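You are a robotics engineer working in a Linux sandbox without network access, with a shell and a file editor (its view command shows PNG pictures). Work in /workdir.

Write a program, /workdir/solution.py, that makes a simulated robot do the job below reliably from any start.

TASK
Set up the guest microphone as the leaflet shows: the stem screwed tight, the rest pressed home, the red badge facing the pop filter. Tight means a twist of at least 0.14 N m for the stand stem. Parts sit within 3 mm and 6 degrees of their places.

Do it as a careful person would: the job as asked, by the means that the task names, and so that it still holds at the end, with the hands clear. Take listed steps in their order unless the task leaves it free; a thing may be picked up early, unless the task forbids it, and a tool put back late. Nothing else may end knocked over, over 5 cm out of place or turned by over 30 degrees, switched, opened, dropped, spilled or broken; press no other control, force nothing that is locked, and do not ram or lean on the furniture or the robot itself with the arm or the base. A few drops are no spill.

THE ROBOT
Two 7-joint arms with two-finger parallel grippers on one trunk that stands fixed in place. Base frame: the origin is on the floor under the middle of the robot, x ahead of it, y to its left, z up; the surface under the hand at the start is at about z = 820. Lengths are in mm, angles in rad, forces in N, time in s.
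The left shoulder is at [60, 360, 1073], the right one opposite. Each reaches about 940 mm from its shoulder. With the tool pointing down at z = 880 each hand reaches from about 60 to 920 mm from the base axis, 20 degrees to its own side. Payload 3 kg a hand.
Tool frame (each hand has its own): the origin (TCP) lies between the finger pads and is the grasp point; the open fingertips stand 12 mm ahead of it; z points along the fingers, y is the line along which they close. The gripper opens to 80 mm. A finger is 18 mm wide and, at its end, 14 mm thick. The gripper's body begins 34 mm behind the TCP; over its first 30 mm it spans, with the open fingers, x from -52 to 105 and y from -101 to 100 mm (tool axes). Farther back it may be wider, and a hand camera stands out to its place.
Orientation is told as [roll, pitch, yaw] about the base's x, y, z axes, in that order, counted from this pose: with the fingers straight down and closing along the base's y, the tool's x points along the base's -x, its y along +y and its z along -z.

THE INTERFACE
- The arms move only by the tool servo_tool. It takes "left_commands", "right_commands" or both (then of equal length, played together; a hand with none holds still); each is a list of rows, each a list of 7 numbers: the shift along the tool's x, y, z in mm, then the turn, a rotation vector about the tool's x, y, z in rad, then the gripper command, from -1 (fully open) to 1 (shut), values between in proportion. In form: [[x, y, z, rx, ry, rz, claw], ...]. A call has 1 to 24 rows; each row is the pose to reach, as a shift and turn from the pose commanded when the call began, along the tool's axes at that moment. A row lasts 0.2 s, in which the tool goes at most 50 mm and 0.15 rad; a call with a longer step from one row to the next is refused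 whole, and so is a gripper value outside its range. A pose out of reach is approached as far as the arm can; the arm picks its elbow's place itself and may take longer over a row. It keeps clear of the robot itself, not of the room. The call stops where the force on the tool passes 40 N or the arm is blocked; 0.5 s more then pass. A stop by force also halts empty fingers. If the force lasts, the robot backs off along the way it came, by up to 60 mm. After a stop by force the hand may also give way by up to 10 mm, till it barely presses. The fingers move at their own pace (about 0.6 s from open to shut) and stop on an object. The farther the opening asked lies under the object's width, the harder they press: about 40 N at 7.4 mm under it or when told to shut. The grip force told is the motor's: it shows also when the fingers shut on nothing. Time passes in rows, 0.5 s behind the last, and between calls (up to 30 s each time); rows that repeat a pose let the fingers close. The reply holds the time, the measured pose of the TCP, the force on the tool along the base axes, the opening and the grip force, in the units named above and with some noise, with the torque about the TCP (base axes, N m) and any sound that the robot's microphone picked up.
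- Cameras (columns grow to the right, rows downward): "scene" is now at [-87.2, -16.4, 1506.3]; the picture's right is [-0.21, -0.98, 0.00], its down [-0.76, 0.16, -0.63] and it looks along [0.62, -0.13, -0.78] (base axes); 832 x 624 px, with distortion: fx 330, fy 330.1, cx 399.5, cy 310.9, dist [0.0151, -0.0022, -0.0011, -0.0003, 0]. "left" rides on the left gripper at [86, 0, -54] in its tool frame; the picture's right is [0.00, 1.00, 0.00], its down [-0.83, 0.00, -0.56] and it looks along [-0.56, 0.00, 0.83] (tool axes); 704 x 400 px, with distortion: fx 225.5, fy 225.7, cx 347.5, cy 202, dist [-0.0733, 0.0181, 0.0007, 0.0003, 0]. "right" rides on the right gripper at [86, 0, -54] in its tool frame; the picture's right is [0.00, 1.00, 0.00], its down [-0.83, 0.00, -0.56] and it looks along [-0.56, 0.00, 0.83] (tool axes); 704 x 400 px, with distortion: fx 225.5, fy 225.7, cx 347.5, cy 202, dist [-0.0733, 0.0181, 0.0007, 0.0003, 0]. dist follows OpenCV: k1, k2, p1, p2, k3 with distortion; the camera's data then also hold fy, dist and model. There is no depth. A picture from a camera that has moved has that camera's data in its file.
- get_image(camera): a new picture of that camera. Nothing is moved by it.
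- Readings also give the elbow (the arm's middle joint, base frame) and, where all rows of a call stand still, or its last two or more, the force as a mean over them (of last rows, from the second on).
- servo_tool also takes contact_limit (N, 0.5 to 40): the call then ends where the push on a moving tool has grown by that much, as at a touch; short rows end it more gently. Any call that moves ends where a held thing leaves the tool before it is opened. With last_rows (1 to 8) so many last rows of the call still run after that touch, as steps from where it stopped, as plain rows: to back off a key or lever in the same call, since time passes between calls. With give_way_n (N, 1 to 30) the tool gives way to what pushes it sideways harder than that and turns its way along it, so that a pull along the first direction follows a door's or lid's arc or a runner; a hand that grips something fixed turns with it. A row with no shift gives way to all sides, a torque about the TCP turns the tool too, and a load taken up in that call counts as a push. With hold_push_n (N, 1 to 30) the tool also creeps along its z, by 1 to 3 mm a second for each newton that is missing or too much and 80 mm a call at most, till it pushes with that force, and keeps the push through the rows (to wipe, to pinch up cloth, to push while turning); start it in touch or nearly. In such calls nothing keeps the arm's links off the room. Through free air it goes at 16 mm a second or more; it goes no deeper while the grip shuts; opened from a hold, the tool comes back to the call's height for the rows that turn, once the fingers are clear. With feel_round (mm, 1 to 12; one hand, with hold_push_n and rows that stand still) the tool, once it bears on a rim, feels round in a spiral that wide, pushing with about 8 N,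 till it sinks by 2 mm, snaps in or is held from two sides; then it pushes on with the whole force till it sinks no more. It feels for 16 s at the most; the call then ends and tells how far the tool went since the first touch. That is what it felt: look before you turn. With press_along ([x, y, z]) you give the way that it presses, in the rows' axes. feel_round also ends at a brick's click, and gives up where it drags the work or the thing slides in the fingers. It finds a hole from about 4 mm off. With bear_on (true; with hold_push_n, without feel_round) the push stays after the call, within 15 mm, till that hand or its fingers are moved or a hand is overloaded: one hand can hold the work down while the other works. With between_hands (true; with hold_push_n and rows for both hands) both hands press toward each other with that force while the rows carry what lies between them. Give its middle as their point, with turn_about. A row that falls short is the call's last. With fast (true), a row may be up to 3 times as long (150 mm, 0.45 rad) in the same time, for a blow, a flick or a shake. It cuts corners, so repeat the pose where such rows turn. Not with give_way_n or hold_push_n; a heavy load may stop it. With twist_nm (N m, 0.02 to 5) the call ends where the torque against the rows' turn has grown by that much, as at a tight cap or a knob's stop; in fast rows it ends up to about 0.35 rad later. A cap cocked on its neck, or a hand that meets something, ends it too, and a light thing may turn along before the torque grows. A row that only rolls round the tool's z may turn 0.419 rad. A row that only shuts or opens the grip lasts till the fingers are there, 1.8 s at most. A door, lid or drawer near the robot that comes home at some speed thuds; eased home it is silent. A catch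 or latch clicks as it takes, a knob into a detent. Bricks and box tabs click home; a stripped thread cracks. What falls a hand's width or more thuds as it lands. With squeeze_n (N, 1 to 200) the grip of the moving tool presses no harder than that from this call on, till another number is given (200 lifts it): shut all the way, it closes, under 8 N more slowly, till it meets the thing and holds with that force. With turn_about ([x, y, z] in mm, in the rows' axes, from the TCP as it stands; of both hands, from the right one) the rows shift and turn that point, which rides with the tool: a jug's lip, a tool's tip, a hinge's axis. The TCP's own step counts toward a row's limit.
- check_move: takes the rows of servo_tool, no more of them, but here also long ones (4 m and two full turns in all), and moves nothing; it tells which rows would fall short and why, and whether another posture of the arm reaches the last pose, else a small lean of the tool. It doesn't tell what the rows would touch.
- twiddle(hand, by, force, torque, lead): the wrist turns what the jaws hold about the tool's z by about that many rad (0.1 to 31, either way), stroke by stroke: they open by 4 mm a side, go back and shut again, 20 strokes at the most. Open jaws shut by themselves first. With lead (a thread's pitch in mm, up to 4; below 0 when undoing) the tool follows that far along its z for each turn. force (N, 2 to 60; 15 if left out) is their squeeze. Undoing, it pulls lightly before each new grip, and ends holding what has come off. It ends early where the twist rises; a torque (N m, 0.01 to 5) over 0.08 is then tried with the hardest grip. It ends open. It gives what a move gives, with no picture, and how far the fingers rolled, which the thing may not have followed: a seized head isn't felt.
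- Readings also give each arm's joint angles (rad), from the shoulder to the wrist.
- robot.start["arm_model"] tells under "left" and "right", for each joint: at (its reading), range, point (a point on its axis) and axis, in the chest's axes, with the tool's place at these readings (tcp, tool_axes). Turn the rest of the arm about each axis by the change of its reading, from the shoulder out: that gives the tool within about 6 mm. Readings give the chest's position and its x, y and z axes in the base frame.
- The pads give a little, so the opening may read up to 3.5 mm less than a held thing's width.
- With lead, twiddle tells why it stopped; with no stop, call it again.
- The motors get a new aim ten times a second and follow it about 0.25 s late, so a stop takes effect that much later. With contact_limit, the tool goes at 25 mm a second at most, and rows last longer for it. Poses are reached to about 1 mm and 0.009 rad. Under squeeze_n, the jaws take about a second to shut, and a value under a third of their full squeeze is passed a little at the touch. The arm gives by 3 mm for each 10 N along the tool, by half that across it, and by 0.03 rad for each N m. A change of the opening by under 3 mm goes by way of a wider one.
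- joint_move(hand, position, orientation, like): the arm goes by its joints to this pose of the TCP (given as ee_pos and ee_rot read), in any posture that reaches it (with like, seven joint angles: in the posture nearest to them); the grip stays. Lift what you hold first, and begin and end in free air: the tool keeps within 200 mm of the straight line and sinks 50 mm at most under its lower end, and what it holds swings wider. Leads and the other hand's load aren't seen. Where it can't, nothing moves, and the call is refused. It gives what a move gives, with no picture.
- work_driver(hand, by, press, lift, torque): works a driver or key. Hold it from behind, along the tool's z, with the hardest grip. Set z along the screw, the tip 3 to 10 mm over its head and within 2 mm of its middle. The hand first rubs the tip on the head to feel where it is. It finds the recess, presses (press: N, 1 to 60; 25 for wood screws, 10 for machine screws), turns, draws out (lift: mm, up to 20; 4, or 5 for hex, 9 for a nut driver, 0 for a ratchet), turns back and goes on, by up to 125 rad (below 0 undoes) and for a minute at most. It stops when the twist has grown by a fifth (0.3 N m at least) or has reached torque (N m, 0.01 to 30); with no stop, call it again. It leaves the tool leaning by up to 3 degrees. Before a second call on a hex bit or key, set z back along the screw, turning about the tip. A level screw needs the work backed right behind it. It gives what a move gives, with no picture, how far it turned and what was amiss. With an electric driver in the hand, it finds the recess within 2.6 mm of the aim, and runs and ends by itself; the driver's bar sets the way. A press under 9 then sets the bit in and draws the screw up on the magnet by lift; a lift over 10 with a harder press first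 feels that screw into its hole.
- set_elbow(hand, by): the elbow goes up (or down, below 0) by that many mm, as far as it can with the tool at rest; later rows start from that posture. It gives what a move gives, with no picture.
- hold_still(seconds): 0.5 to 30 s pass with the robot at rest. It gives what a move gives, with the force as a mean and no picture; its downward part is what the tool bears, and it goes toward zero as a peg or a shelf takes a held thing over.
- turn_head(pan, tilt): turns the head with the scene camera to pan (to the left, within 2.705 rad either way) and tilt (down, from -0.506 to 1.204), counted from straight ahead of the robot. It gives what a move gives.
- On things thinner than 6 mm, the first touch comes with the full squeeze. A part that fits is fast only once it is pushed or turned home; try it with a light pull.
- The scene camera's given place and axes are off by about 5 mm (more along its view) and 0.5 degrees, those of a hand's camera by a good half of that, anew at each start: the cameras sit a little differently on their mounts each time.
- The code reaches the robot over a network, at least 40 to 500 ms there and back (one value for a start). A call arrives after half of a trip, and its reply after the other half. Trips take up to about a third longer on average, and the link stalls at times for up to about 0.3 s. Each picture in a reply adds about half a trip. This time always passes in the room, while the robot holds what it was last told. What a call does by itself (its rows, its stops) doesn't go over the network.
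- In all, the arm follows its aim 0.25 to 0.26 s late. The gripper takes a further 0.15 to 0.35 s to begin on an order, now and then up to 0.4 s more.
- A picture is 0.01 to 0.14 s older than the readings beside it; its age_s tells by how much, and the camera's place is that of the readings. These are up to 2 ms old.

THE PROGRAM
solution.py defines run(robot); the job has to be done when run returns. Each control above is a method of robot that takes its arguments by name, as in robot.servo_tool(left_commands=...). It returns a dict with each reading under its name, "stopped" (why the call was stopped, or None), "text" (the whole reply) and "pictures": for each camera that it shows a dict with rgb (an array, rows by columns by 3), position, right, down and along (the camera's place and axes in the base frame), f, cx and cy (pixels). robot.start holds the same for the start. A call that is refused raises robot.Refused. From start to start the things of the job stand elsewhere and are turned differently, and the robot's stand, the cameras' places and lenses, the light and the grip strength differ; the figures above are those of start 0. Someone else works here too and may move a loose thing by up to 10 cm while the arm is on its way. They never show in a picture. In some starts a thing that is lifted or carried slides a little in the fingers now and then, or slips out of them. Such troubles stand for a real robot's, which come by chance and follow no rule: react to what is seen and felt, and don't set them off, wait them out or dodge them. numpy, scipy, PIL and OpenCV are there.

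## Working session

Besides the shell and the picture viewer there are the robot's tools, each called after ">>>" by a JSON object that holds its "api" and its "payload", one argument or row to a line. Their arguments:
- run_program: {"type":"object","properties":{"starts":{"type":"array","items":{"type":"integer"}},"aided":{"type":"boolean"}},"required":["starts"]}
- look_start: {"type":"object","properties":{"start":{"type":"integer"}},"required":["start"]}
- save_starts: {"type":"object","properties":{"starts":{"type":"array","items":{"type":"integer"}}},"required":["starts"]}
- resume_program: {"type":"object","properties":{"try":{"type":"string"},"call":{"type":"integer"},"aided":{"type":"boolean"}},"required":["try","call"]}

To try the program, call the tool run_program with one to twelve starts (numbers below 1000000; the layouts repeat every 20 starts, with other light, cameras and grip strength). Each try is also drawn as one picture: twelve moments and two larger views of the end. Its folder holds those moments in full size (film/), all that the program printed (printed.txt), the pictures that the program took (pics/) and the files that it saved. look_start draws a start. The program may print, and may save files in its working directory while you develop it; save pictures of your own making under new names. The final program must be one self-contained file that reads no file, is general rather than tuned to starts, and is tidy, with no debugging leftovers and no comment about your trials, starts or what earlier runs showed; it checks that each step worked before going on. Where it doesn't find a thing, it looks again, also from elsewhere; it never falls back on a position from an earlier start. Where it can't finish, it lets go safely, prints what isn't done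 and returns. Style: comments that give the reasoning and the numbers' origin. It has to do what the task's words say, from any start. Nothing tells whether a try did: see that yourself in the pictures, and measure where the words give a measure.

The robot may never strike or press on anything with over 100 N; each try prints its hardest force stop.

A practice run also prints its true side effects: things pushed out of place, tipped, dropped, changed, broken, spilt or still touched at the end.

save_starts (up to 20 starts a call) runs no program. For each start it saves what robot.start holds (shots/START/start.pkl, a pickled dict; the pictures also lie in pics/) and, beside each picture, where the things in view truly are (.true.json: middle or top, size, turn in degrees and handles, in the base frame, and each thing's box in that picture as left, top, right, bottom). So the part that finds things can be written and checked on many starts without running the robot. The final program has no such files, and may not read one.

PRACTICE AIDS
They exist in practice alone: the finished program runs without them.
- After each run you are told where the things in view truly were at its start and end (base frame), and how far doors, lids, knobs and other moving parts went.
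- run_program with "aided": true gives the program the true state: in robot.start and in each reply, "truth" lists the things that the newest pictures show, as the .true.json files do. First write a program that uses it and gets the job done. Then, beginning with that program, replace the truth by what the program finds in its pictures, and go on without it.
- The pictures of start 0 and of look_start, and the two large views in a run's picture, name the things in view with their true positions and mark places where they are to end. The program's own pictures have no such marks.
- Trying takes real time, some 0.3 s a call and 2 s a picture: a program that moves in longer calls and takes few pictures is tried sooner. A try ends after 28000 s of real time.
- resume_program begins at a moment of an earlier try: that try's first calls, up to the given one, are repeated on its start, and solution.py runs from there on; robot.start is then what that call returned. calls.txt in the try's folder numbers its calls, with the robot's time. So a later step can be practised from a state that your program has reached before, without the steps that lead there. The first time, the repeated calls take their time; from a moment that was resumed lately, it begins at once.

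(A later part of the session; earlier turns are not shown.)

View /workdir/view/scenes0.png

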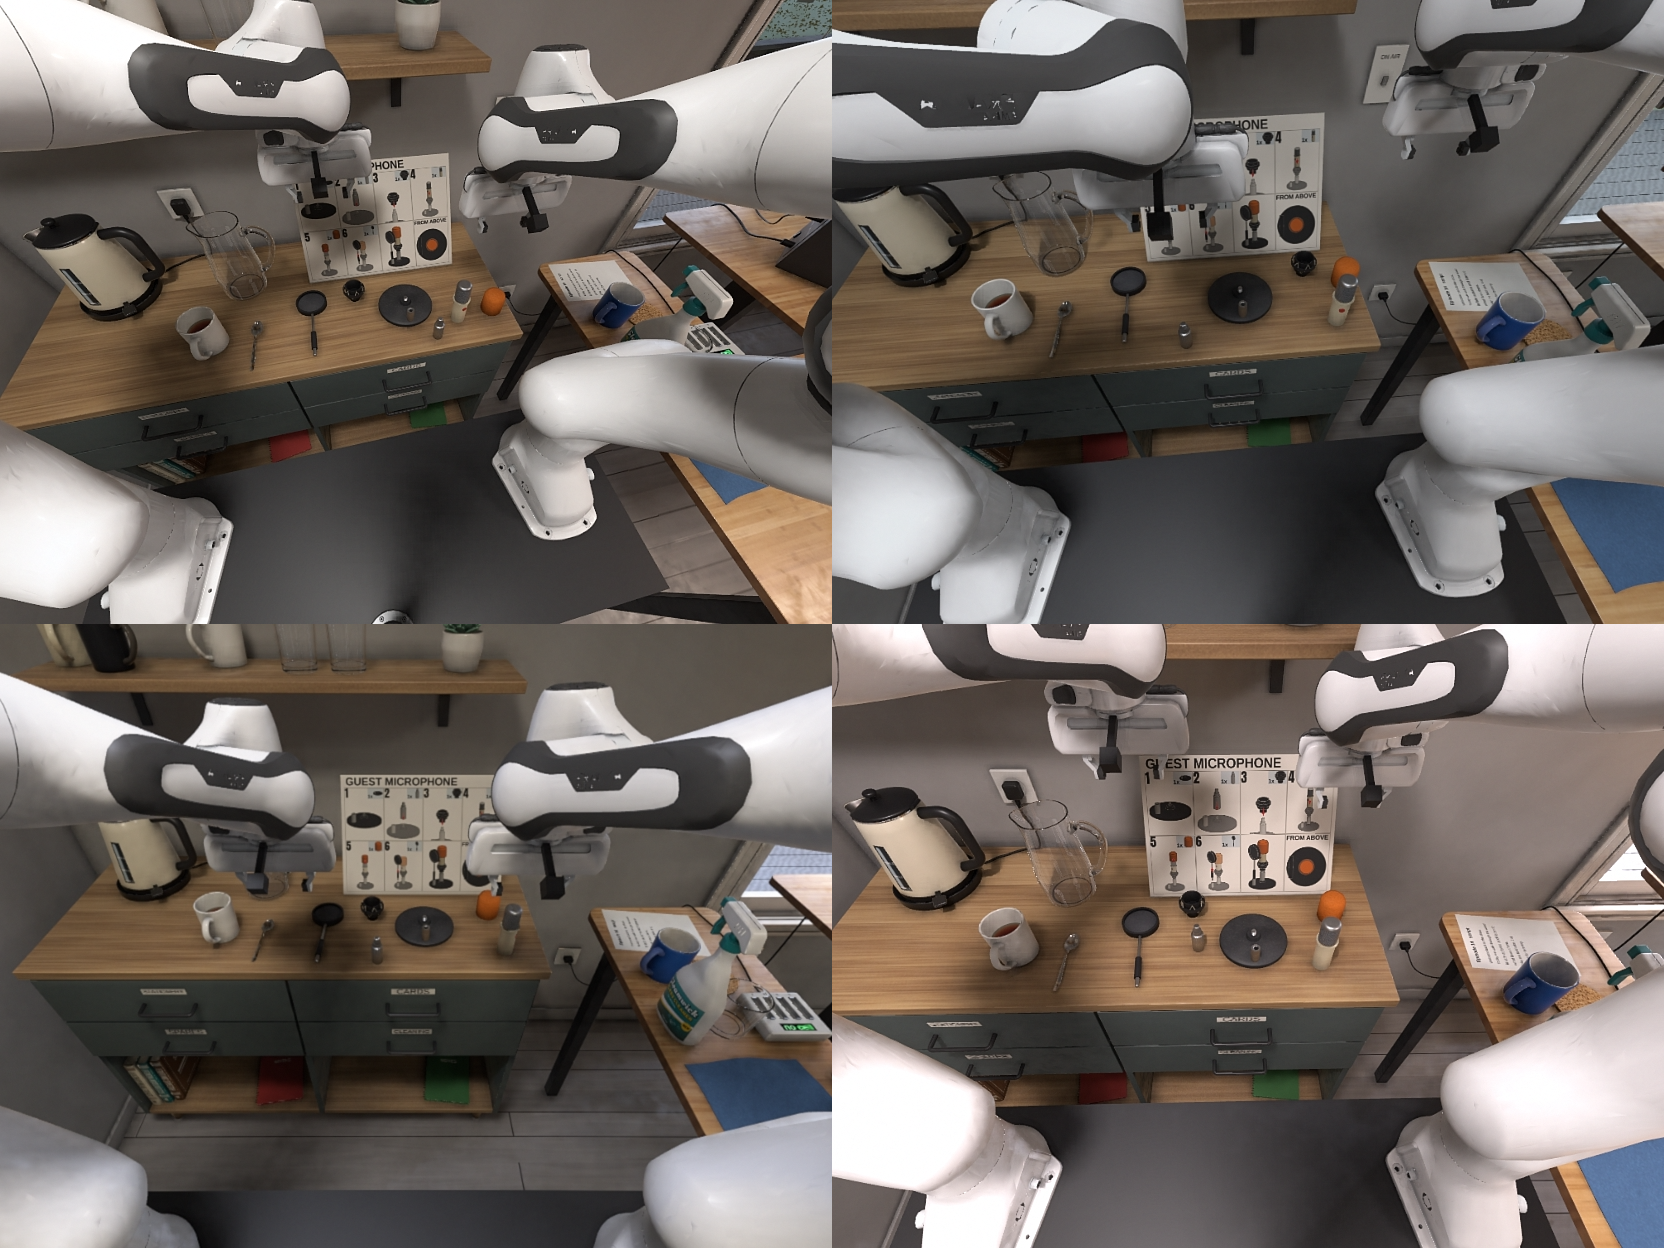

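>>> {"api": "look_start", "payload": {
  "start": 3
}}

```text
time: 0.0
left_ee_pos: [552.5, 147.2, 1162.9]
left_ee_rot: [0.0, 0.0, 0.0]
left_ft_force: [0.6, -0.3, 1.0]
left_ft_torque: [0.0, 0.03, 0.01]
left_grip_width: 80.0
left_gripper_force: 0.1
left_joint angles: [0.319, -0.082, 0.086, 1.927, 0.007, 1.295, 0.401]
left_elbow: [108.8, 336.1, 1396.9]
right_ee_pos: [564.8, -228.9, 1097.3]
right_ee_rot: [0.0, 0.0, 0.0]
right_ft_force: [0.4, 0.8, 0.6]
right_ft_torque: [0.0, 0.03, 0.01]
right_grip_width: 79.9
right_gripper_force: 0.0
right_joint angles: [0.157, -0.098, 0.094, 2.114, 0.01, 1.126, 0.246]
right_elbow: [107.6, -344.7, 1392.8]
chest position: [0.1, -0.0, 1073.0]
chest axes: [[1.0, -0.0002, 0.0], [0.0002, 1.0, 0.0], [0.0, 0.0, 1.0]]
head pan, tilt: [-0.017, 0.88]
pictures: runs/002_start3/pics/000_scene.png, runs/002_start3/pics/000_right.png, runs/002_start3/pics/000_left.png
```

```bash
mkdir -p /workdir/dev; cd /workdir; cat > dev/base.py <<'EOF'
import numpy as np, cv2, math, json
from scipy.spatial.transform import Rotation as Rot
R0 = np.diag([-1.0, 1.0, -1.0])
def R_of(rpy): return Rot.from_euler('xyz', rpy).as_matrix() @ R0
def rpy_of(R): return Rot.from_matrix(R @ R0.T).as_euler('xyz')
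def rotv(v): return Rot.from_rotvec(v).as_matrix()
class Arm:
    def __init__(s, robot, name):
        s.robot, s.name = robot, name
        s.read(robot.start); s.p, s.R = s.mp.copy(), s.mR.copy()
        s.claw = -1.0 if s.width > 78 else 1.0
    def read(s, r):
        s.last = r
        s.mp = np.array(r[s.name+'_ee_pos'], float); s.mR = R_of(r[s.name+'_ee_rot'])
        s.width = r[s.name+'_grip_width']; s.F = np.array(r[s.name+'_ft_force']); s.T=np.array(r[s.name+'_ft_torque'])
    def move(s, p=None, R=None, claw=None, step=45, turn=0.14, hold=0, **kw):
        p = s.p if p is None else np.array(p, float); R = s.R if R is None else R
        if claw is not None: s.claw = claw
        while True:
            d = s.R.T @ (p - s.p); w = Rot.from_matrix(s.R.T @ R).as_rotvec()
            n = max(1, math.ceil(np.linalg.norm(d)/step), math.ceil(np.linalg.norm(w)/turn))
            m = min(n, 24-hold)
            rows = [[*(d*(i+1)/n), *(w*(i+1)/n), s.claw] for i in range(m)]
            rows += [rows[-1]]*hold
            r = s.robot.servo_tool(**{s.name+'_commands': [[float(x) for x in row] for row in rows]}, **kw)
            s.read(r)
            if r['stopped']:
                print('STOP', s.name, r['stopped'], s.mp, s.F)
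                s.p, s.R = s.mp.copy(), s.mR.copy(); return r
            s.p = s.p + s.R @ (d*m/n); s.R = s.R @ rotv(w*m/n)
            if m == n: return r
    def pic(s):
        return s.robot.get_image(camera=s.name)
EOF
cat > dev/e1.py <<'EOF'
def run(robot):
    L, Rr = Arm(robot,'left'), Arm(robot,'right')
    print(robot.start.get('truth'))
    L.move([400,380,1150])
    Rr.move([450,-100,1120])
    # leaflet, camera looking level and fingers out of the way
    for (p,pitch) in [([520,-42,1030],-0.5),([560,60,1050],-0.5),([560,-140,1050],-0.5),([540,60,960],-0.6),([560,-140,990],-0.5)]:
        r=Rr.move(p,R_of([0,pitch,0]))
        print(r['text']); print(list(r.keys()), list(r['pictures'].keys()))
        r=Rr.pic()
        print(r['text'])
    Rr.move([420,-100,1100],R_of([0,0,0]))
    Rr.move([350,-400,1100],R_of([0,0,0]))
    robot.get_image(camera='scene')
EOF
cat dev/base.py dev/e1.py > solution.py
```

```text
(no output)
```

>>> {"api": "run_program", "payload": {
  "starts": [3],
  "aided": true
}}

```text
start 3: the program ran to its end; ended at 24 s after 15 calls; force stops 0; side effects: none; picture: runs/003_start3/film.png
truly, at the start (base frame, mm): guest microphone middle [410.0, -200.0, 884.0], turned 90.0 degrees; stand stem middle [455.0, 51.0, 855.0], turned -125.0 degrees; shock mount middle [555.0, 67.0, 845.0], turned -85.0 degrees; foam hood middle [540.0, -240.0, 851.0], turned 121.0 degrees; pop filter middle [459.0, 175.0, 827.0], turned -86.0 degrees; tumbler middle [700.0, 100.0, 1368.0], turned -90.0 degrees; leaflet middle [702.0, -42.0, 953.0], turned -90.0 degrees; succulent middle [710.0, -130.0, 1374.0], turned -90.0 degrees; microphone foot middle [470.0, -65.0, 845.0], turned -90.0 degrees; water jug middle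 [630.0, 330.0, 925.0], turned -90.0 degrees; teaspoon middle [420.0, 320.0, 827.0], turned -5.0 degrees; mug middle [430.0, 420.0, 867.0], turned 180.0 degrees
truly, at the end (base frame, mm): guest microphone middle [410.0, -200.0, 884.0], turned 90.0 degrees; stand stem middle [455.0, 51.0, 855.0], turned -125.0 degrees; shock mount middle [555.0, 67.0, 845.0], turned -85.0 degrees; foam hood middle [540.0, -240.0, 851.0], turned 121.0 degrees; pop filter middle [459.0, 175.0, 827.0], turned -86.0 degrees; spray bottle trigger middle [222.0, -545.0, 1045.0], turned to -0.0 degrees (shut 0.0, open 20.0); spray bottle middle [185.0, -545.0, 955.0], turned 180.0 degrees; mug middle [430.0, 420.0, 867.0], turned 180.0 degrees; mug middle [315.0, -560.0, 867.0], turned 110.0 degrees; teaspoon middle [420.0, 320.0, 827.0], turned -5.0 degrees; water jug middle [630.0, 330.0, 925.0], turned -90.0 degrees; script sheet middle [455.0, -620.0, 820.0], its own corners [[369.0, -715.0, 820.0], [515.0, -733.0, 821.0], [541.0, -525.0, 820.0], [394.0, -507.0, 820.0]], 100% lying open; tumbler middle [180.0, -635.0, 866.0], turned -90.0 degrees; coaster middle [305.0, -675.0, 823.0], turned -73.0 degrees; mug middle [730.0, 370.0, 1369.0], turned 140.0 degrees; kettle lid middle [661.0, 664.0, 1035.0], turned to -0.0 degrees (shut 0.0, open 82.0)
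truly, parts that move: kettle lid turns from 0 (shut) to 82 (open) degrees: -0 at the start, -0 to -0 on the way, -0 at the end; kettle switch turns from 0 (shut) to 14 (open) degrees: 0 at the start, 0 to 0 on the way, 0 at the end; cards drawer slides from 0 (shut) to 300 (open) mm: 0 at the start, 0 to 0 on the way, 0 at the end; on air switch turns from 0 (shut) to 24 (open) degrees: -0 at the start, -0 to -0 on the way, -0 at the end; cleaning drawer slides from 0 (shut) to 300 (open) mm: 0 at the start, 0 to 0 on the way, 0 at the end; spray bottle trigger turns from 0 (shut) to 20 (open) degrees: -0 at the start, -0 to -0 on the way, -0 at the end
]
taken
time: 14.6
left_ee_pos: [400.1, 380.7, 1150.2]
left_ee_rot: [0.0, 0.0, 0.0]
left_ft_force: [0.2, 0.0, -0.4]
left_ft_torque: [0.01, 0.01, -0.01]
left_grip_width: 80.0
left_gripper_force: 0.0
left_joint angles: [0.138, -0.709, -0.157, 2.506, -0.105, 1.337, 0.042]
left_elbow: [-79.7, 392.8, 1367.3]
right_ee_pos: [540.1, 61.1, 959.9]
right_ee_rot: [0.0, -0.602, 0.004]
right_ft_force: [-0.9, 0.2, -0.3]
right_ft_torque: [0.02, 0.01, -0.01]
right_grip_width: 79.9
right_gripper_force: 0.0
right_joint angles: [0.307, 0.323, 0.468, 2.08, -1.133, 0.585, 1.641]
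right_elbow: [210.9, -274.0, 1351.4]
right joints allow a turn about the tool's z of: [0.349, -5.236]
chest position: [0.1, -0.0, 1073.0]
chest axes: [[1.0, 0.0, 0.0], [0.0, 1.0, 0.0], [0.0, 0.0, 1.0]]
head pan, tilt: [-0.017, 0.88]
['stopped', 'text', 'time', 'left_ee_pos', 'left_ee_rot', 'left_ft_force', 'left_ft_torque', 'left_grip_width', 'left_gripper_force', 'left_joint angles', 'left_elbow', 'right_ee_pos', 'right_ee_rot', 'right_ft_force', 'right_ft_torque', 'right_grip_width', 'right_gripper_force', 'right_joint angles', 'right_elbow', "right joints allow a turn about the tool's z of", 'chest position', 'chest axes', 'head pan, tilt', 'truth', 'pictures'] []
taken
time: 17.6
left_ee_pos: [400.0, 380.7, 1150.3]
left_ee_rot: [0.0, 0.0, 0.0]
left_ft_force: [0.1, 0.4, 0.5]
left_ft_torque: [0.03, -0.05, -0.01]
left_grip_width: 80.0
left_gripper_force: 0.1
left_joint angles: [0.138, -0.709, -0.157, 2.508, -0.105, 1.337, 0.042]
left_elbow: [-82.5, 392.9, 1365.8]
right_ee_pos: [560.5, -139.4, 989.6]
right_ee_rot: [0.0, -0.499, 0.0]
right_ft_force: [-0.7, 0.8, 0.1]
right_ft_torque: [0.01, -0.02, -0.02]
right_grip_width: 79.9
right_gripper_force: 0.1
right_joint angles: [0.016, -0.012, 0.372, 2.457, -0.668, 0.29, 0.993]
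right_elbow: [136.1, -328.2, 1389.8]
right joints allow a turn about the tool's z of: [1.047, -4.538]
chest position: [-0.0, -0.1, 1073.0]
chest axes: [[1.0, 0.0, 0.0001], [0.0, 1.0, 0.0001], [-0.0001, -0.0001, 1.0]]
head pan, tilt: [-0.017, 0.88]
['stopped', 'text', 'time', 'left_ee_pos', 'left_ee_rot', 'left_ft_force', 'left_ft_torque', 'left_grip_width', 'left_gripper_force', 'left_joint angles', 'left_elbow', 'right_ee_pos', 'right_ee_rot', 'right_ft_force', 'right_ft_torque', 'right_grip_width', 'right_gripper_force', 'right_joint angles', 'right_elbow', "right joints allow a turn about the tool's z of", 'chest position', 'chest axes', 'head pan, tilt', 'truth', 'pictures'] []
taken
```

```bash
cd /workdir; ls runs/003_start3 runs/003_start3/pics; cat runs/003_start3/calls.txt | cut -c1-200; python3 -c "
from PIL import Image
import glob
fs=sorted(glob.glob('runs/003_start3/pics/*right.png'))
print(fs)
fs=fs[-5:]
W=Image.new('RGB',(1408,1200))
for i,f in enumerate(fs):
    W.paste(Image.open(f).rotate(180),((i%2)*704,(i//2)*400))
W.save('view/a.png')
"
```

```text
runs/003_start3:
calls.txt
film
film.png
pics
printed.txt
solution.py

runs/003_start3/pics:
000_left.json
000_left.png
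000_right.json
000_right.png
000_scene.json
000_scene.png
005_right.json
005_right.png
007_right.json
007_right.png
010_right.json
010_right.png
012_right.json
012_right.png
015_right.json
015_right.png
019_scene.json
019_scene.png
1 2.1 s servo_tool
2 4.6 s servo_tool
3 6.2 s servo_tool
4 6.6 s get_image
5 8.2 s servo_tool
6 8.6 s get_image
7 11.5 s servo_tool
8 11.8 s get_image
9 14.6 s servo_tool
10 14.9 s get_image
11 17.6 s servo_tool
12 18.0 s get_image
13 20.2 s servo_tool
14 23.2 s servo_tool
15 23.6 s get_image
['runs/003_start3/pics/000_right.png', 'runs/003_start3/pics/005_right.png', 'runs/003_start3/pics/007_right.png', 'runs/003_start3/pics/010_right.png', 'runs/003_start3/pics/012_right.png', 'runs/003_start3/pics/015_right.png']
```

View /workdir/view/a.png

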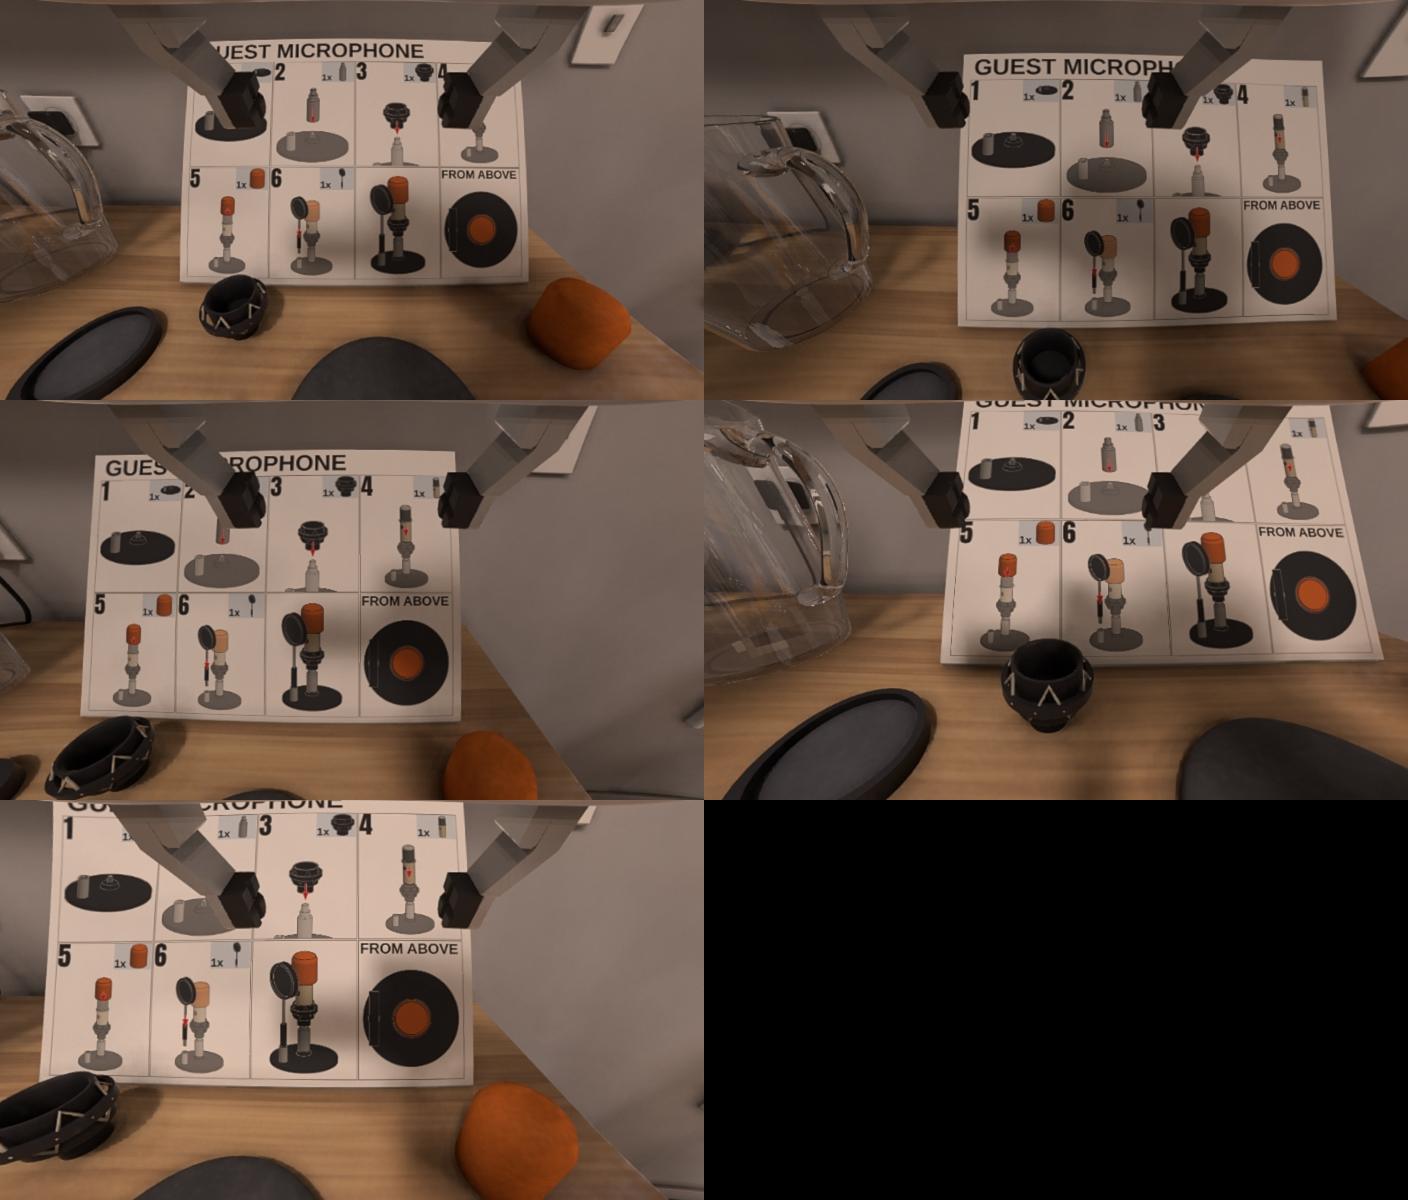

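```bash
cd /workdir; python3 -c "
from PIL import Image
im=Image.open('runs/003_start3/pics/015_right.png').rotate(180).crop((30,0,490,300)).resize((1610,1050),Image.BICUBIC)
im.save('view/a.png')
"; grep -o "{'name': '[a-z ]*'[^}]*}" runs/003_start3/printed.txt | head -12
```

```text
{'name': 'guest microphone', 'centre': [410.0, -200.0, 884.0], 'size': [43.0, 43.0, 128.0], 'yaw': 90.0, 'tilt': 0, 'foot_top_z': [820.0, 948.0]}
{'name': 'stand stem', 'centre': [455.0, 51.0, 855.0], 'size': [25.0, 25.0, 71.0], 'yaw': -125.0, 'tilt': 0, 'foot_top_z': [820.0, 891.0]}
{'name': 'shock mount', 'centre': [555.0, 67.0, 845.0], 'size': [58.0, 58.0, 50.0], 'yaw': -85.0, 'tilt': 0, 'foot_top_z': [820.0, 870.0]}
{'name': 'foam hood', 'centre': [540.0, -240.0, 851.0], 'size': [55.0, 55.0, 62.0], 'yaw': 121.0, 'tilt': 0, 'foot_top_z': [820.0, 882.0]}
{'name': 'pop filter', 'centre': [459.0, 175.0, 827.0], 'size': [80.0, 14.0, 208.0], 'yaw': -86.0, 'tilt': 90, 'foot_top_z': [820.0, 834.0]}
{'name': 'tumbler', 'centre': [700.0, 100.0, 1368.0], 'size': [80.0, 78.0, 92.0], 'yaw': -90.0, 'tilt': 0, 'foot_top_z': [1322.0, 1414.0]}
{'name': 'leaflet', 'centre': [702.0, -42.0, 953.0], 'size': [420.0, 193.0, 265.0], 'yaw': -90.0, 'tilt': 0, 'foot_top_z': [820.0, 1085.0]}
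{'name': 'succulent', 'centre': [710.0, -130.0, 1374.0], 'size': [84.0, 84.0, 105.0], 'yaw': -90.0, 'tilt': 0, 'foot_top_z': [1322.0, 1427.0]}
{'name': 'microphone foot', 'centre': [470.0, -65.0, 845.0], 'size': [144.0, 144.0, 50.0], 'yaw': -90.0, 'tilt': 0, 'foot_top_z': [820.0, 870.0]}
{'name': 'water jug', 'centre': [630.0, 330.0, 925.0], 'size': [175.0, 119.0, 210.0], 'yaw': -90.0, 'tilt': 0, 'foot_top_z': [820.0, 1030.0], 'handles': [[630.0, 249.0, 954.0]]}
{'name': 'teaspoon', 'centre': [420.0, 320.0, 827.0], 'size': [140.0, 29.0, 14.0], 'yaw': -5.0, 'tilt': 0, 'foot_top_z': [820.0, 834.0], 'handles': [[401.0, 321.0, 827.0]]}
{'name': 'mug', 'centre': [430.0, 420.0, 867.0], 'size': [116.0, 78.0, 95.0], 'yaw': 180.0, 'tilt': 0, 'foot_top_z': [820.0, 915.0], 'handles': [[376.0, 420.0, 875.0]]}
```

View /workdir/view/a.png

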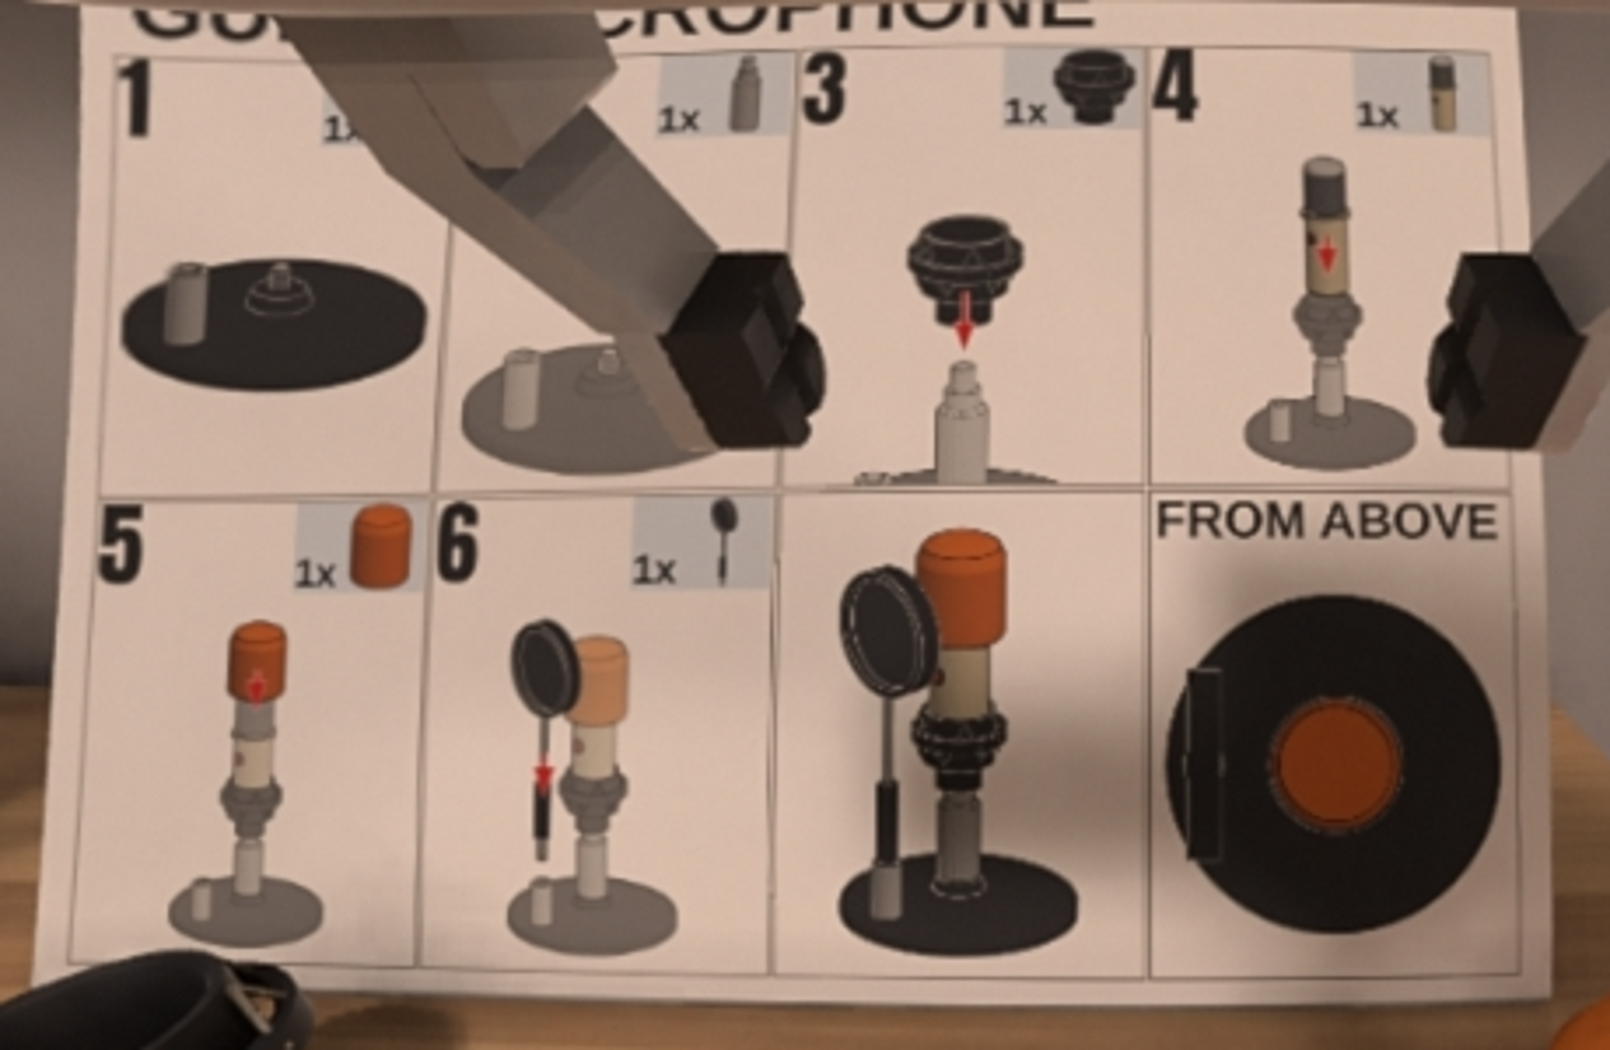

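View /workdir/runs/003_start3/film.png

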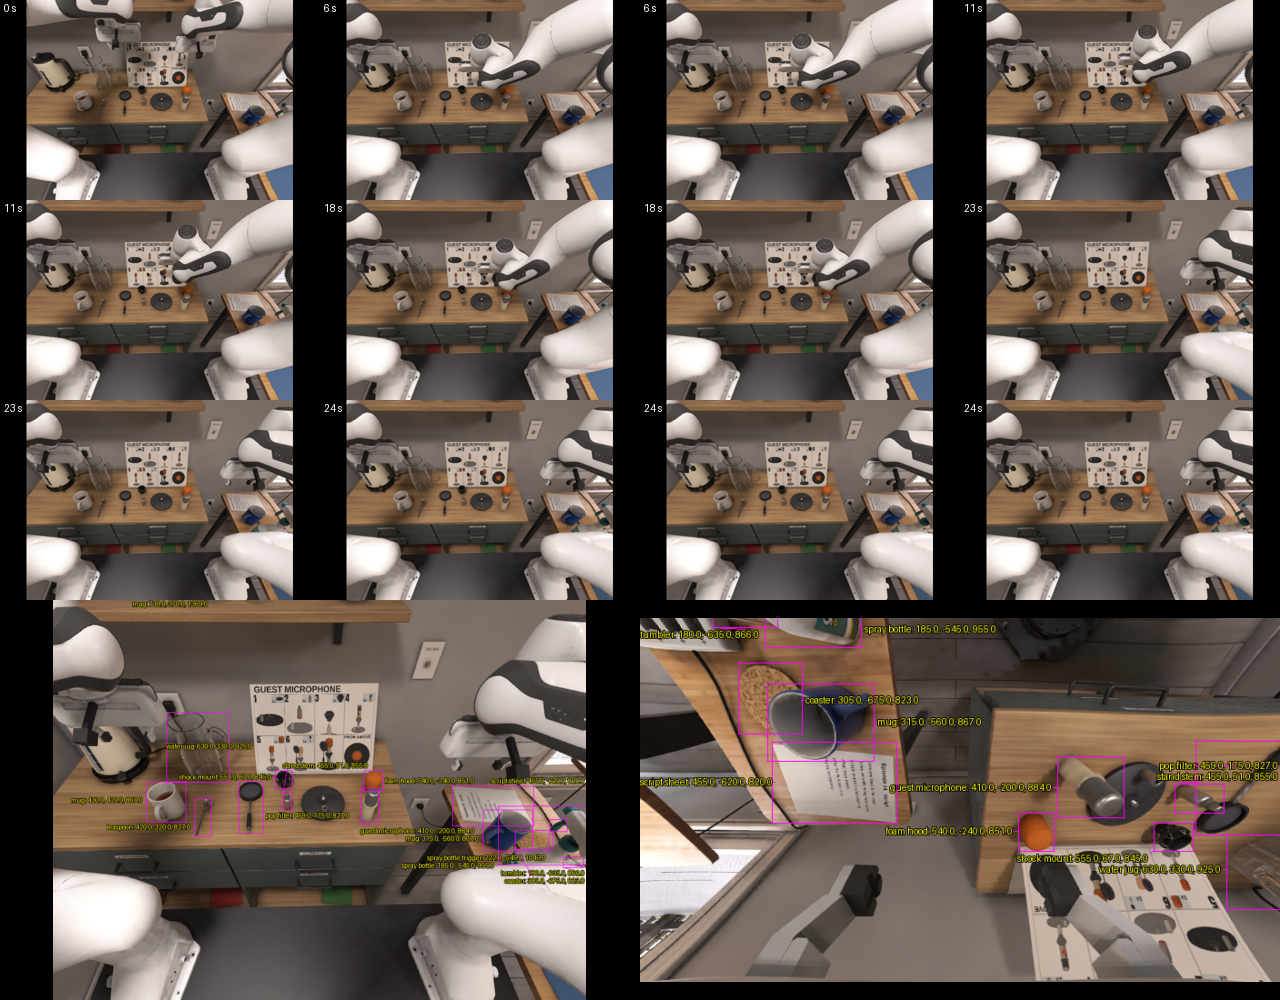

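```bash
cd /workdir; cat > dev/e2.py <<'EOF'
def run(robot):
    L, Rr = Arm(robot,'left'), Arm(robot,'right')
    T={t['name']:t for t in robot.start['truth']}
    L.move([400,380,1150])
    Rr.move([450,-100,1050])
    def shot(A,p,rpy,tag):
        A.move(p,R_of(rpy),hold=1); r=A.pic(); print(tag, p, rpy, r['time'], A.mp)
    # foot
    shot(Rr,[470,-65,960],[0,0,0],'foot')
    shot(Rr,[490,-65,895],[0,0,0],'foot')
    shot(Rr,[470,-65,885],[0,0,0],'foot')
    shot(Rr,[460,-65,910],[0,0.5,0],'foot')
    Rr.move([470,-65,980],R_of([0,0,0]))
    shot(Rr,[455,51,960],[0,0,0],'stem')
    shot(Rr,[455,51,880],[0,0,0],'stem')
    Rr.move([455,51,950])
    shot(Rr,[555,67,920],[0,0,0],'mount')
    shot(Rr,[555,67,870],[0,0,0],'mount')
    Rr.move([555,67,1000])
    Rr.move([410,-200,1000])
    shot(Rr,[410,-200,960],[0,0,0],'mic')
    shot(Rr,[410,-200,935],[0,0,0],'mic')
    Rr.move([410,-200,1000])
    Rr.move([540,-240,1000])
    shot(Rr,[540,-240,930],[0,0,0],'hood')
    Rr.move([540,-240,1050])
    Rr.move([400,-350,1100])
    L.move([459,175,1100])
    shot(L,[480,175,950],[0,0,0],'filter')
    shot(L,[410,175,860],[0,0,0],'filter')
    shot(L,[520,175,870],[0,0,0],'filter')
    L.move([459,175,1100])
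EOF
cat dev/base.py dev/e2.py > solution.py
cat > dev/sheet.py <<'EOF'
import sys,glob
from PIL import Image, ImageDraw
# usage: sheet.py run pattern first count cols [scale] [crop l t r b]
run,pat,first,count,cols=sys.argv[1],sys.argv[2],int(sys.argv[3]),int(sys.argv[4]),int(sys.argv[5])
sc=float(sys.argv[6]) if len(sys.argv)>6 else 1
crop=tuple(map(int,sys.argv[7:11])) if len(sys.argv)>10 else None
d=glob.glob(f'/workdir/runs/{run}*')[0]
fs=[f for f in sorted(glob.glob(f'{d}/pics/*{pat}*.png')) if '/000_' not in f]
if pat=='': fs=[f for f in fs if 'scene' not in f]
print(len(fs)); fs=fs[first:][:count]
ims=[]
for f in fs:
    im=Image.open(f).convert('RGB')
    if 'scene' not in f: im=im.rotate(180)
    if crop: im=im.crop(crop)
    im=im.resize((int(im.width*sc),int(im.height*sc)),Image.BICUBIC)
    ImageDraw.Draw(im).text((4,4),f.split('/')[-1],fill=(255,255,0)); ims.append(im)
w,h=max(i.width for i in ims),max(i.height for i in ims)
W=Image.new('RGB',(w*cols,h*((len(ims)+cols-1)//cols)))
for i,im in enumerate(ims): W.paste(im,((i%cols)*w,(i//cols)*h))
W.save('/workdir/view/a.png')
EOF
```

```text
(no output)
```

>>> {"api": "run_program", "payload": {
  "starts": [3],
  "aided": true
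}}

```text
start 3: the program crashed; ended at 7 s after 4 calls; force stops 0; side effects: none; picture: runs/004_start3/film.png
truly, at the start (base frame, mm): guest microphone middle [410.0, -200.0, 884.0], turned 90.0 degrees; stand stem middle [455.0, 51.0, 855.0], turned -125.0 degrees; shock mount middle [555.0, 67.0, 845.0], turned -85.0 degrees; foam hood middle [540.0, -240.0, 851.0], turned 121.0 degrees; pop filter middle [459.0, 175.0, 827.0], turned -86.0 degrees; tumbler middle [700.0, 100.0, 1368.0], turned -90.0 degrees; leaflet middle [702.0, -42.0, 953.0], turned -90.0 degrees; succulent middle [710.0, -130.0, 1374.0], turned -90.0 degrees; microphone foot middle [470.0, -65.0, 845.0], turned -90.0 degrees; water jug middle [630.0, 330.0, 925.0], turned -90.0 degrees; teaspoon middle [420.0, 320.0, 827.0], turned -5.0 degrees; mug middle [430.0, 420.0, 867.0], turned 180.0 degrees
truly, at the end (base frame, mm): guest microphone middle [410.0, -200.0, 884.0], turned 90.0 degrees; stand stem middle [455.0, 51.0, 855.0], turned -125.0 degrees; shock mount middle [555.0, 67.0, 845.0], turned -85.0 degrees; foam hood middle [540.0, -240.0, 851.0], turned 121.0 degrees; pop filter middle [459.0, 175.0, 827.0], turned -86.0 degrees; microphone foot middle [470.0, -65.0, 845.0], turned -90.0 degrees; leaflet middle [702.0, -42.0, 953.0], turned -90.0 degrees; cards drawer middle [463.0, -36.0, 691.0], slid to 0.0 (shut 0.0, open 300.0); mug middle [430.0, 420.0, 867.0], turned 180.0 degrees; teaspoon middle [420.0, 320.0, 827.0], turned -5.0 degrees; water jug middle [630.0, 330.0, 925.0], turned -90.0 degrees; mug middle [730.0, 370.0, 1369.0], turned 140.0 degrees; kettle lid middle [661.0, 664.0, 1035.0], turned to -0.0 degrees (shut 0.0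, open 82.0); tumbler middle [700.0, 200.0, 1368.0], turned -90.0 degrees; kettle switch middle [564.0, 612.0, 858.0], turned to 0.0 degrees (shut 0.0, open 14.0); cleaning drawer middle [463.0, -36.0, 536.0], slid to 0.0 (shut 0.0, open 300.0)
truly, parts that move: kettle lid turns from 0 (shut) to 82 (open) degrees: -0 at the start, -0 to -0 on the way, -0 at the end; kettle switch turns from 0 (shut) to 14 (open) degrees: 0 at the start, 0 to 0 on the way, 0 at the end; cards drawer slides from 0 (shut) to 300 (open) mm: 0 at the start, 0 to 0 on the way, 0 at the end; cleaning drawer slides from 0 (shut) to 300 (open) mm: 0 at the start, 0 to 0 on the way, 0 at the end
Traceback (most recent call last):
  File "solution.py", line 42, in run
    shot(Rr,[470,-65,960],[0,0,0],'foot')
    ~~~~^^^^^^^^^^^^^^^^^^^^^^^^^^^^^^^^^
  File "solution.py", line 40, in shot
    A.move(p,R_of(rpy),hold=1); r=A.pic(); print(tag, p, rpy, r['time'], A.mp)
                                                              ~^^^^^^^^
KeyError: 'time'
```

```bash
cd /workdir; sed -i "s/r\['time'\], A.mp/A.mp/" dev/e2.py; cat dev/base.py dev/e2.py > solution.py
```

```text
(no output)
```

>>> {"api": "run_program", "payload": {
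  "starts": [3],
  "aided": true
}}

```text
start 3: the program ran to its end; ended at 54 s after 40 calls; force stops 0; side effects: none; picture: runs/005_start3/film.png
truly, at the start (base frame, mm): guest microphone middle [410.0, -200.0, 884.0], turned 90.0 degrees; stand stem middle [455.0, 51.0, 855.0], turned -125.0 degrees; shock mount middle [555.0, 67.0, 845.0], turned -85.0 degrees; foam hood middle [540.0, -240.0, 851.0], turned 121.0 degrees; pop filter middle [459.0, 175.0, 827.0], turned -86.0 degrees; tumbler middle [700.0, 100.0, 1368.0], turned -90.0 degrees; leaflet middle [702.0, -42.0, 953.0], turned -90.0 degrees; succulent middle [710.0, -130.0, 1374.0], turned -90.0 degrees; microphone foot middle [470.0, -65.0, 845.0], turned -90.0 degrees; water jug middle [630.0, 330.0, 925.0], turned -90.0 degrees; teaspoon middle [420.0, 320.0, 827.0], turned -5.0 degrees; mug middle [430.0, 420.0, 867.0], turned 180.0 degrees
truly, at the end (base frame, mm): guest microphone middle [410.0, -200.0, 884.0], turned 90.0 degrees; stand stem middle [455.0, 51.0, 855.0], turned -125.0 degrees; shock mount middle [555.0, 67.0, 845.0], turned -85.0 degrees; foam hood middle [540.0, -240.0, 851.0], turned 121.0 degrees; pop filter middle [459.0, 175.0, 827.0], turned -86.0 degrees; spray bottle trigger middle [222.0, -545.0, 1045.0], turned to -0.0 degrees (shut 0.0, open 20.0); water jug middle [630.0, 330.0, 925.0], turned -90.0 degrees; teaspoon middle [420.0, 320.0, 827.0], turned -5.0 degrees; mug middle [315.0, -560.0, 867.0], turned 110.0 degrees; mug middle [430.0, 420.0, 867.0], turned 180.0 degrees; spray bottle middle [185.0, -545.0, 955.0], turned 180.0 degrees; tumbler middle [700.0, 200.0, 1368.0], turned -90.0 degrees; tumbler middle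 [700.0, 100.0, 1368.0], turned -90.0 degrees; microphone foot middle [470.0, -65.0, 845.0], turned -90.0 degrees; leaflet middle [702.0, -42.0, 953.0], turned -90.0 degrees; script sheet middle [455.0, -620.0, 820.0], its own corners [[369.0, -715.0, 820.0], [515.0, -733.0, 821.0], [541.0, -525.0, 820.0], [394.0, -507.0, 820.0]], 100% lying open
truly, parts that move: kettle lid turns from 0 (shut) to 82 (open) degrees: -0 at the start, -0 to -0 on the way, -0 at the end; kettle switch turns from 0 (shut) to 14 (open) degrees: 0 at the start, 0 to 0 on the way, 0 at the end; cards drawer slides from 0 (shut) to 300 (open) mm: 0 at the start, 0 to 0 on the way, 0 at the end; cleaning drawer slides from 0 (shut) to 300 (open) mm: 0 at the start, 0 to 0 on the way, 0 at the end; spray bottle trigger turns from 0 (shut) to 20 (open) degrees: -0 at the start, -0 to -0 on the way, -0 at the end
foot [470, -65, 960] [0, 0, 0] [470.6 -65.6 959.8]
foot [490, -65, 895] [0, 0, 0] [490.8 -64.4 895.2]
foot [470, -65, 885] [0, 0, 0] [471.1 -64.1 884.6]
foot [460, -65, 910] [0, 0.5, 0] [460.7 -64.2 910. ]
stem [455, 51, 960] [0, 0, 0] [453.5  51.9 960.9]
stem [455, 51, 880] [0, 0, 0] [453.8  52.1 881.1]
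mount [555, 67, 920] [0, 0, 0] [555.6  67.2 921.6]
mount [555, 67, 870] [0, 0, 0] [554.   67.2 871. ]
mic [410, -200, 960] [0, 0, 0] [ 412.3 -200.1  959.5]
mic [410, -200, 935] [0, 0, 0] [ 411.4 -198.7  933.5]
hood [540, -240, 930] [0, 0, 0] [ 542.1 -239.6  930.8]
filter [480, 175, 950] [0, 0, 0] [478.5 178.4 948.4]
filter [410, 175, 860] [0, 0, 0] [411.  175.8 861.1]
filter [520, 175, 870] [0, 0, 0] [520.4 178.1 870. ]
```

```bash
cd /workdir; python3 dev/sheet.py 005 '' 0 14 3 1.3 150 60 560 400
```

```text
14
```

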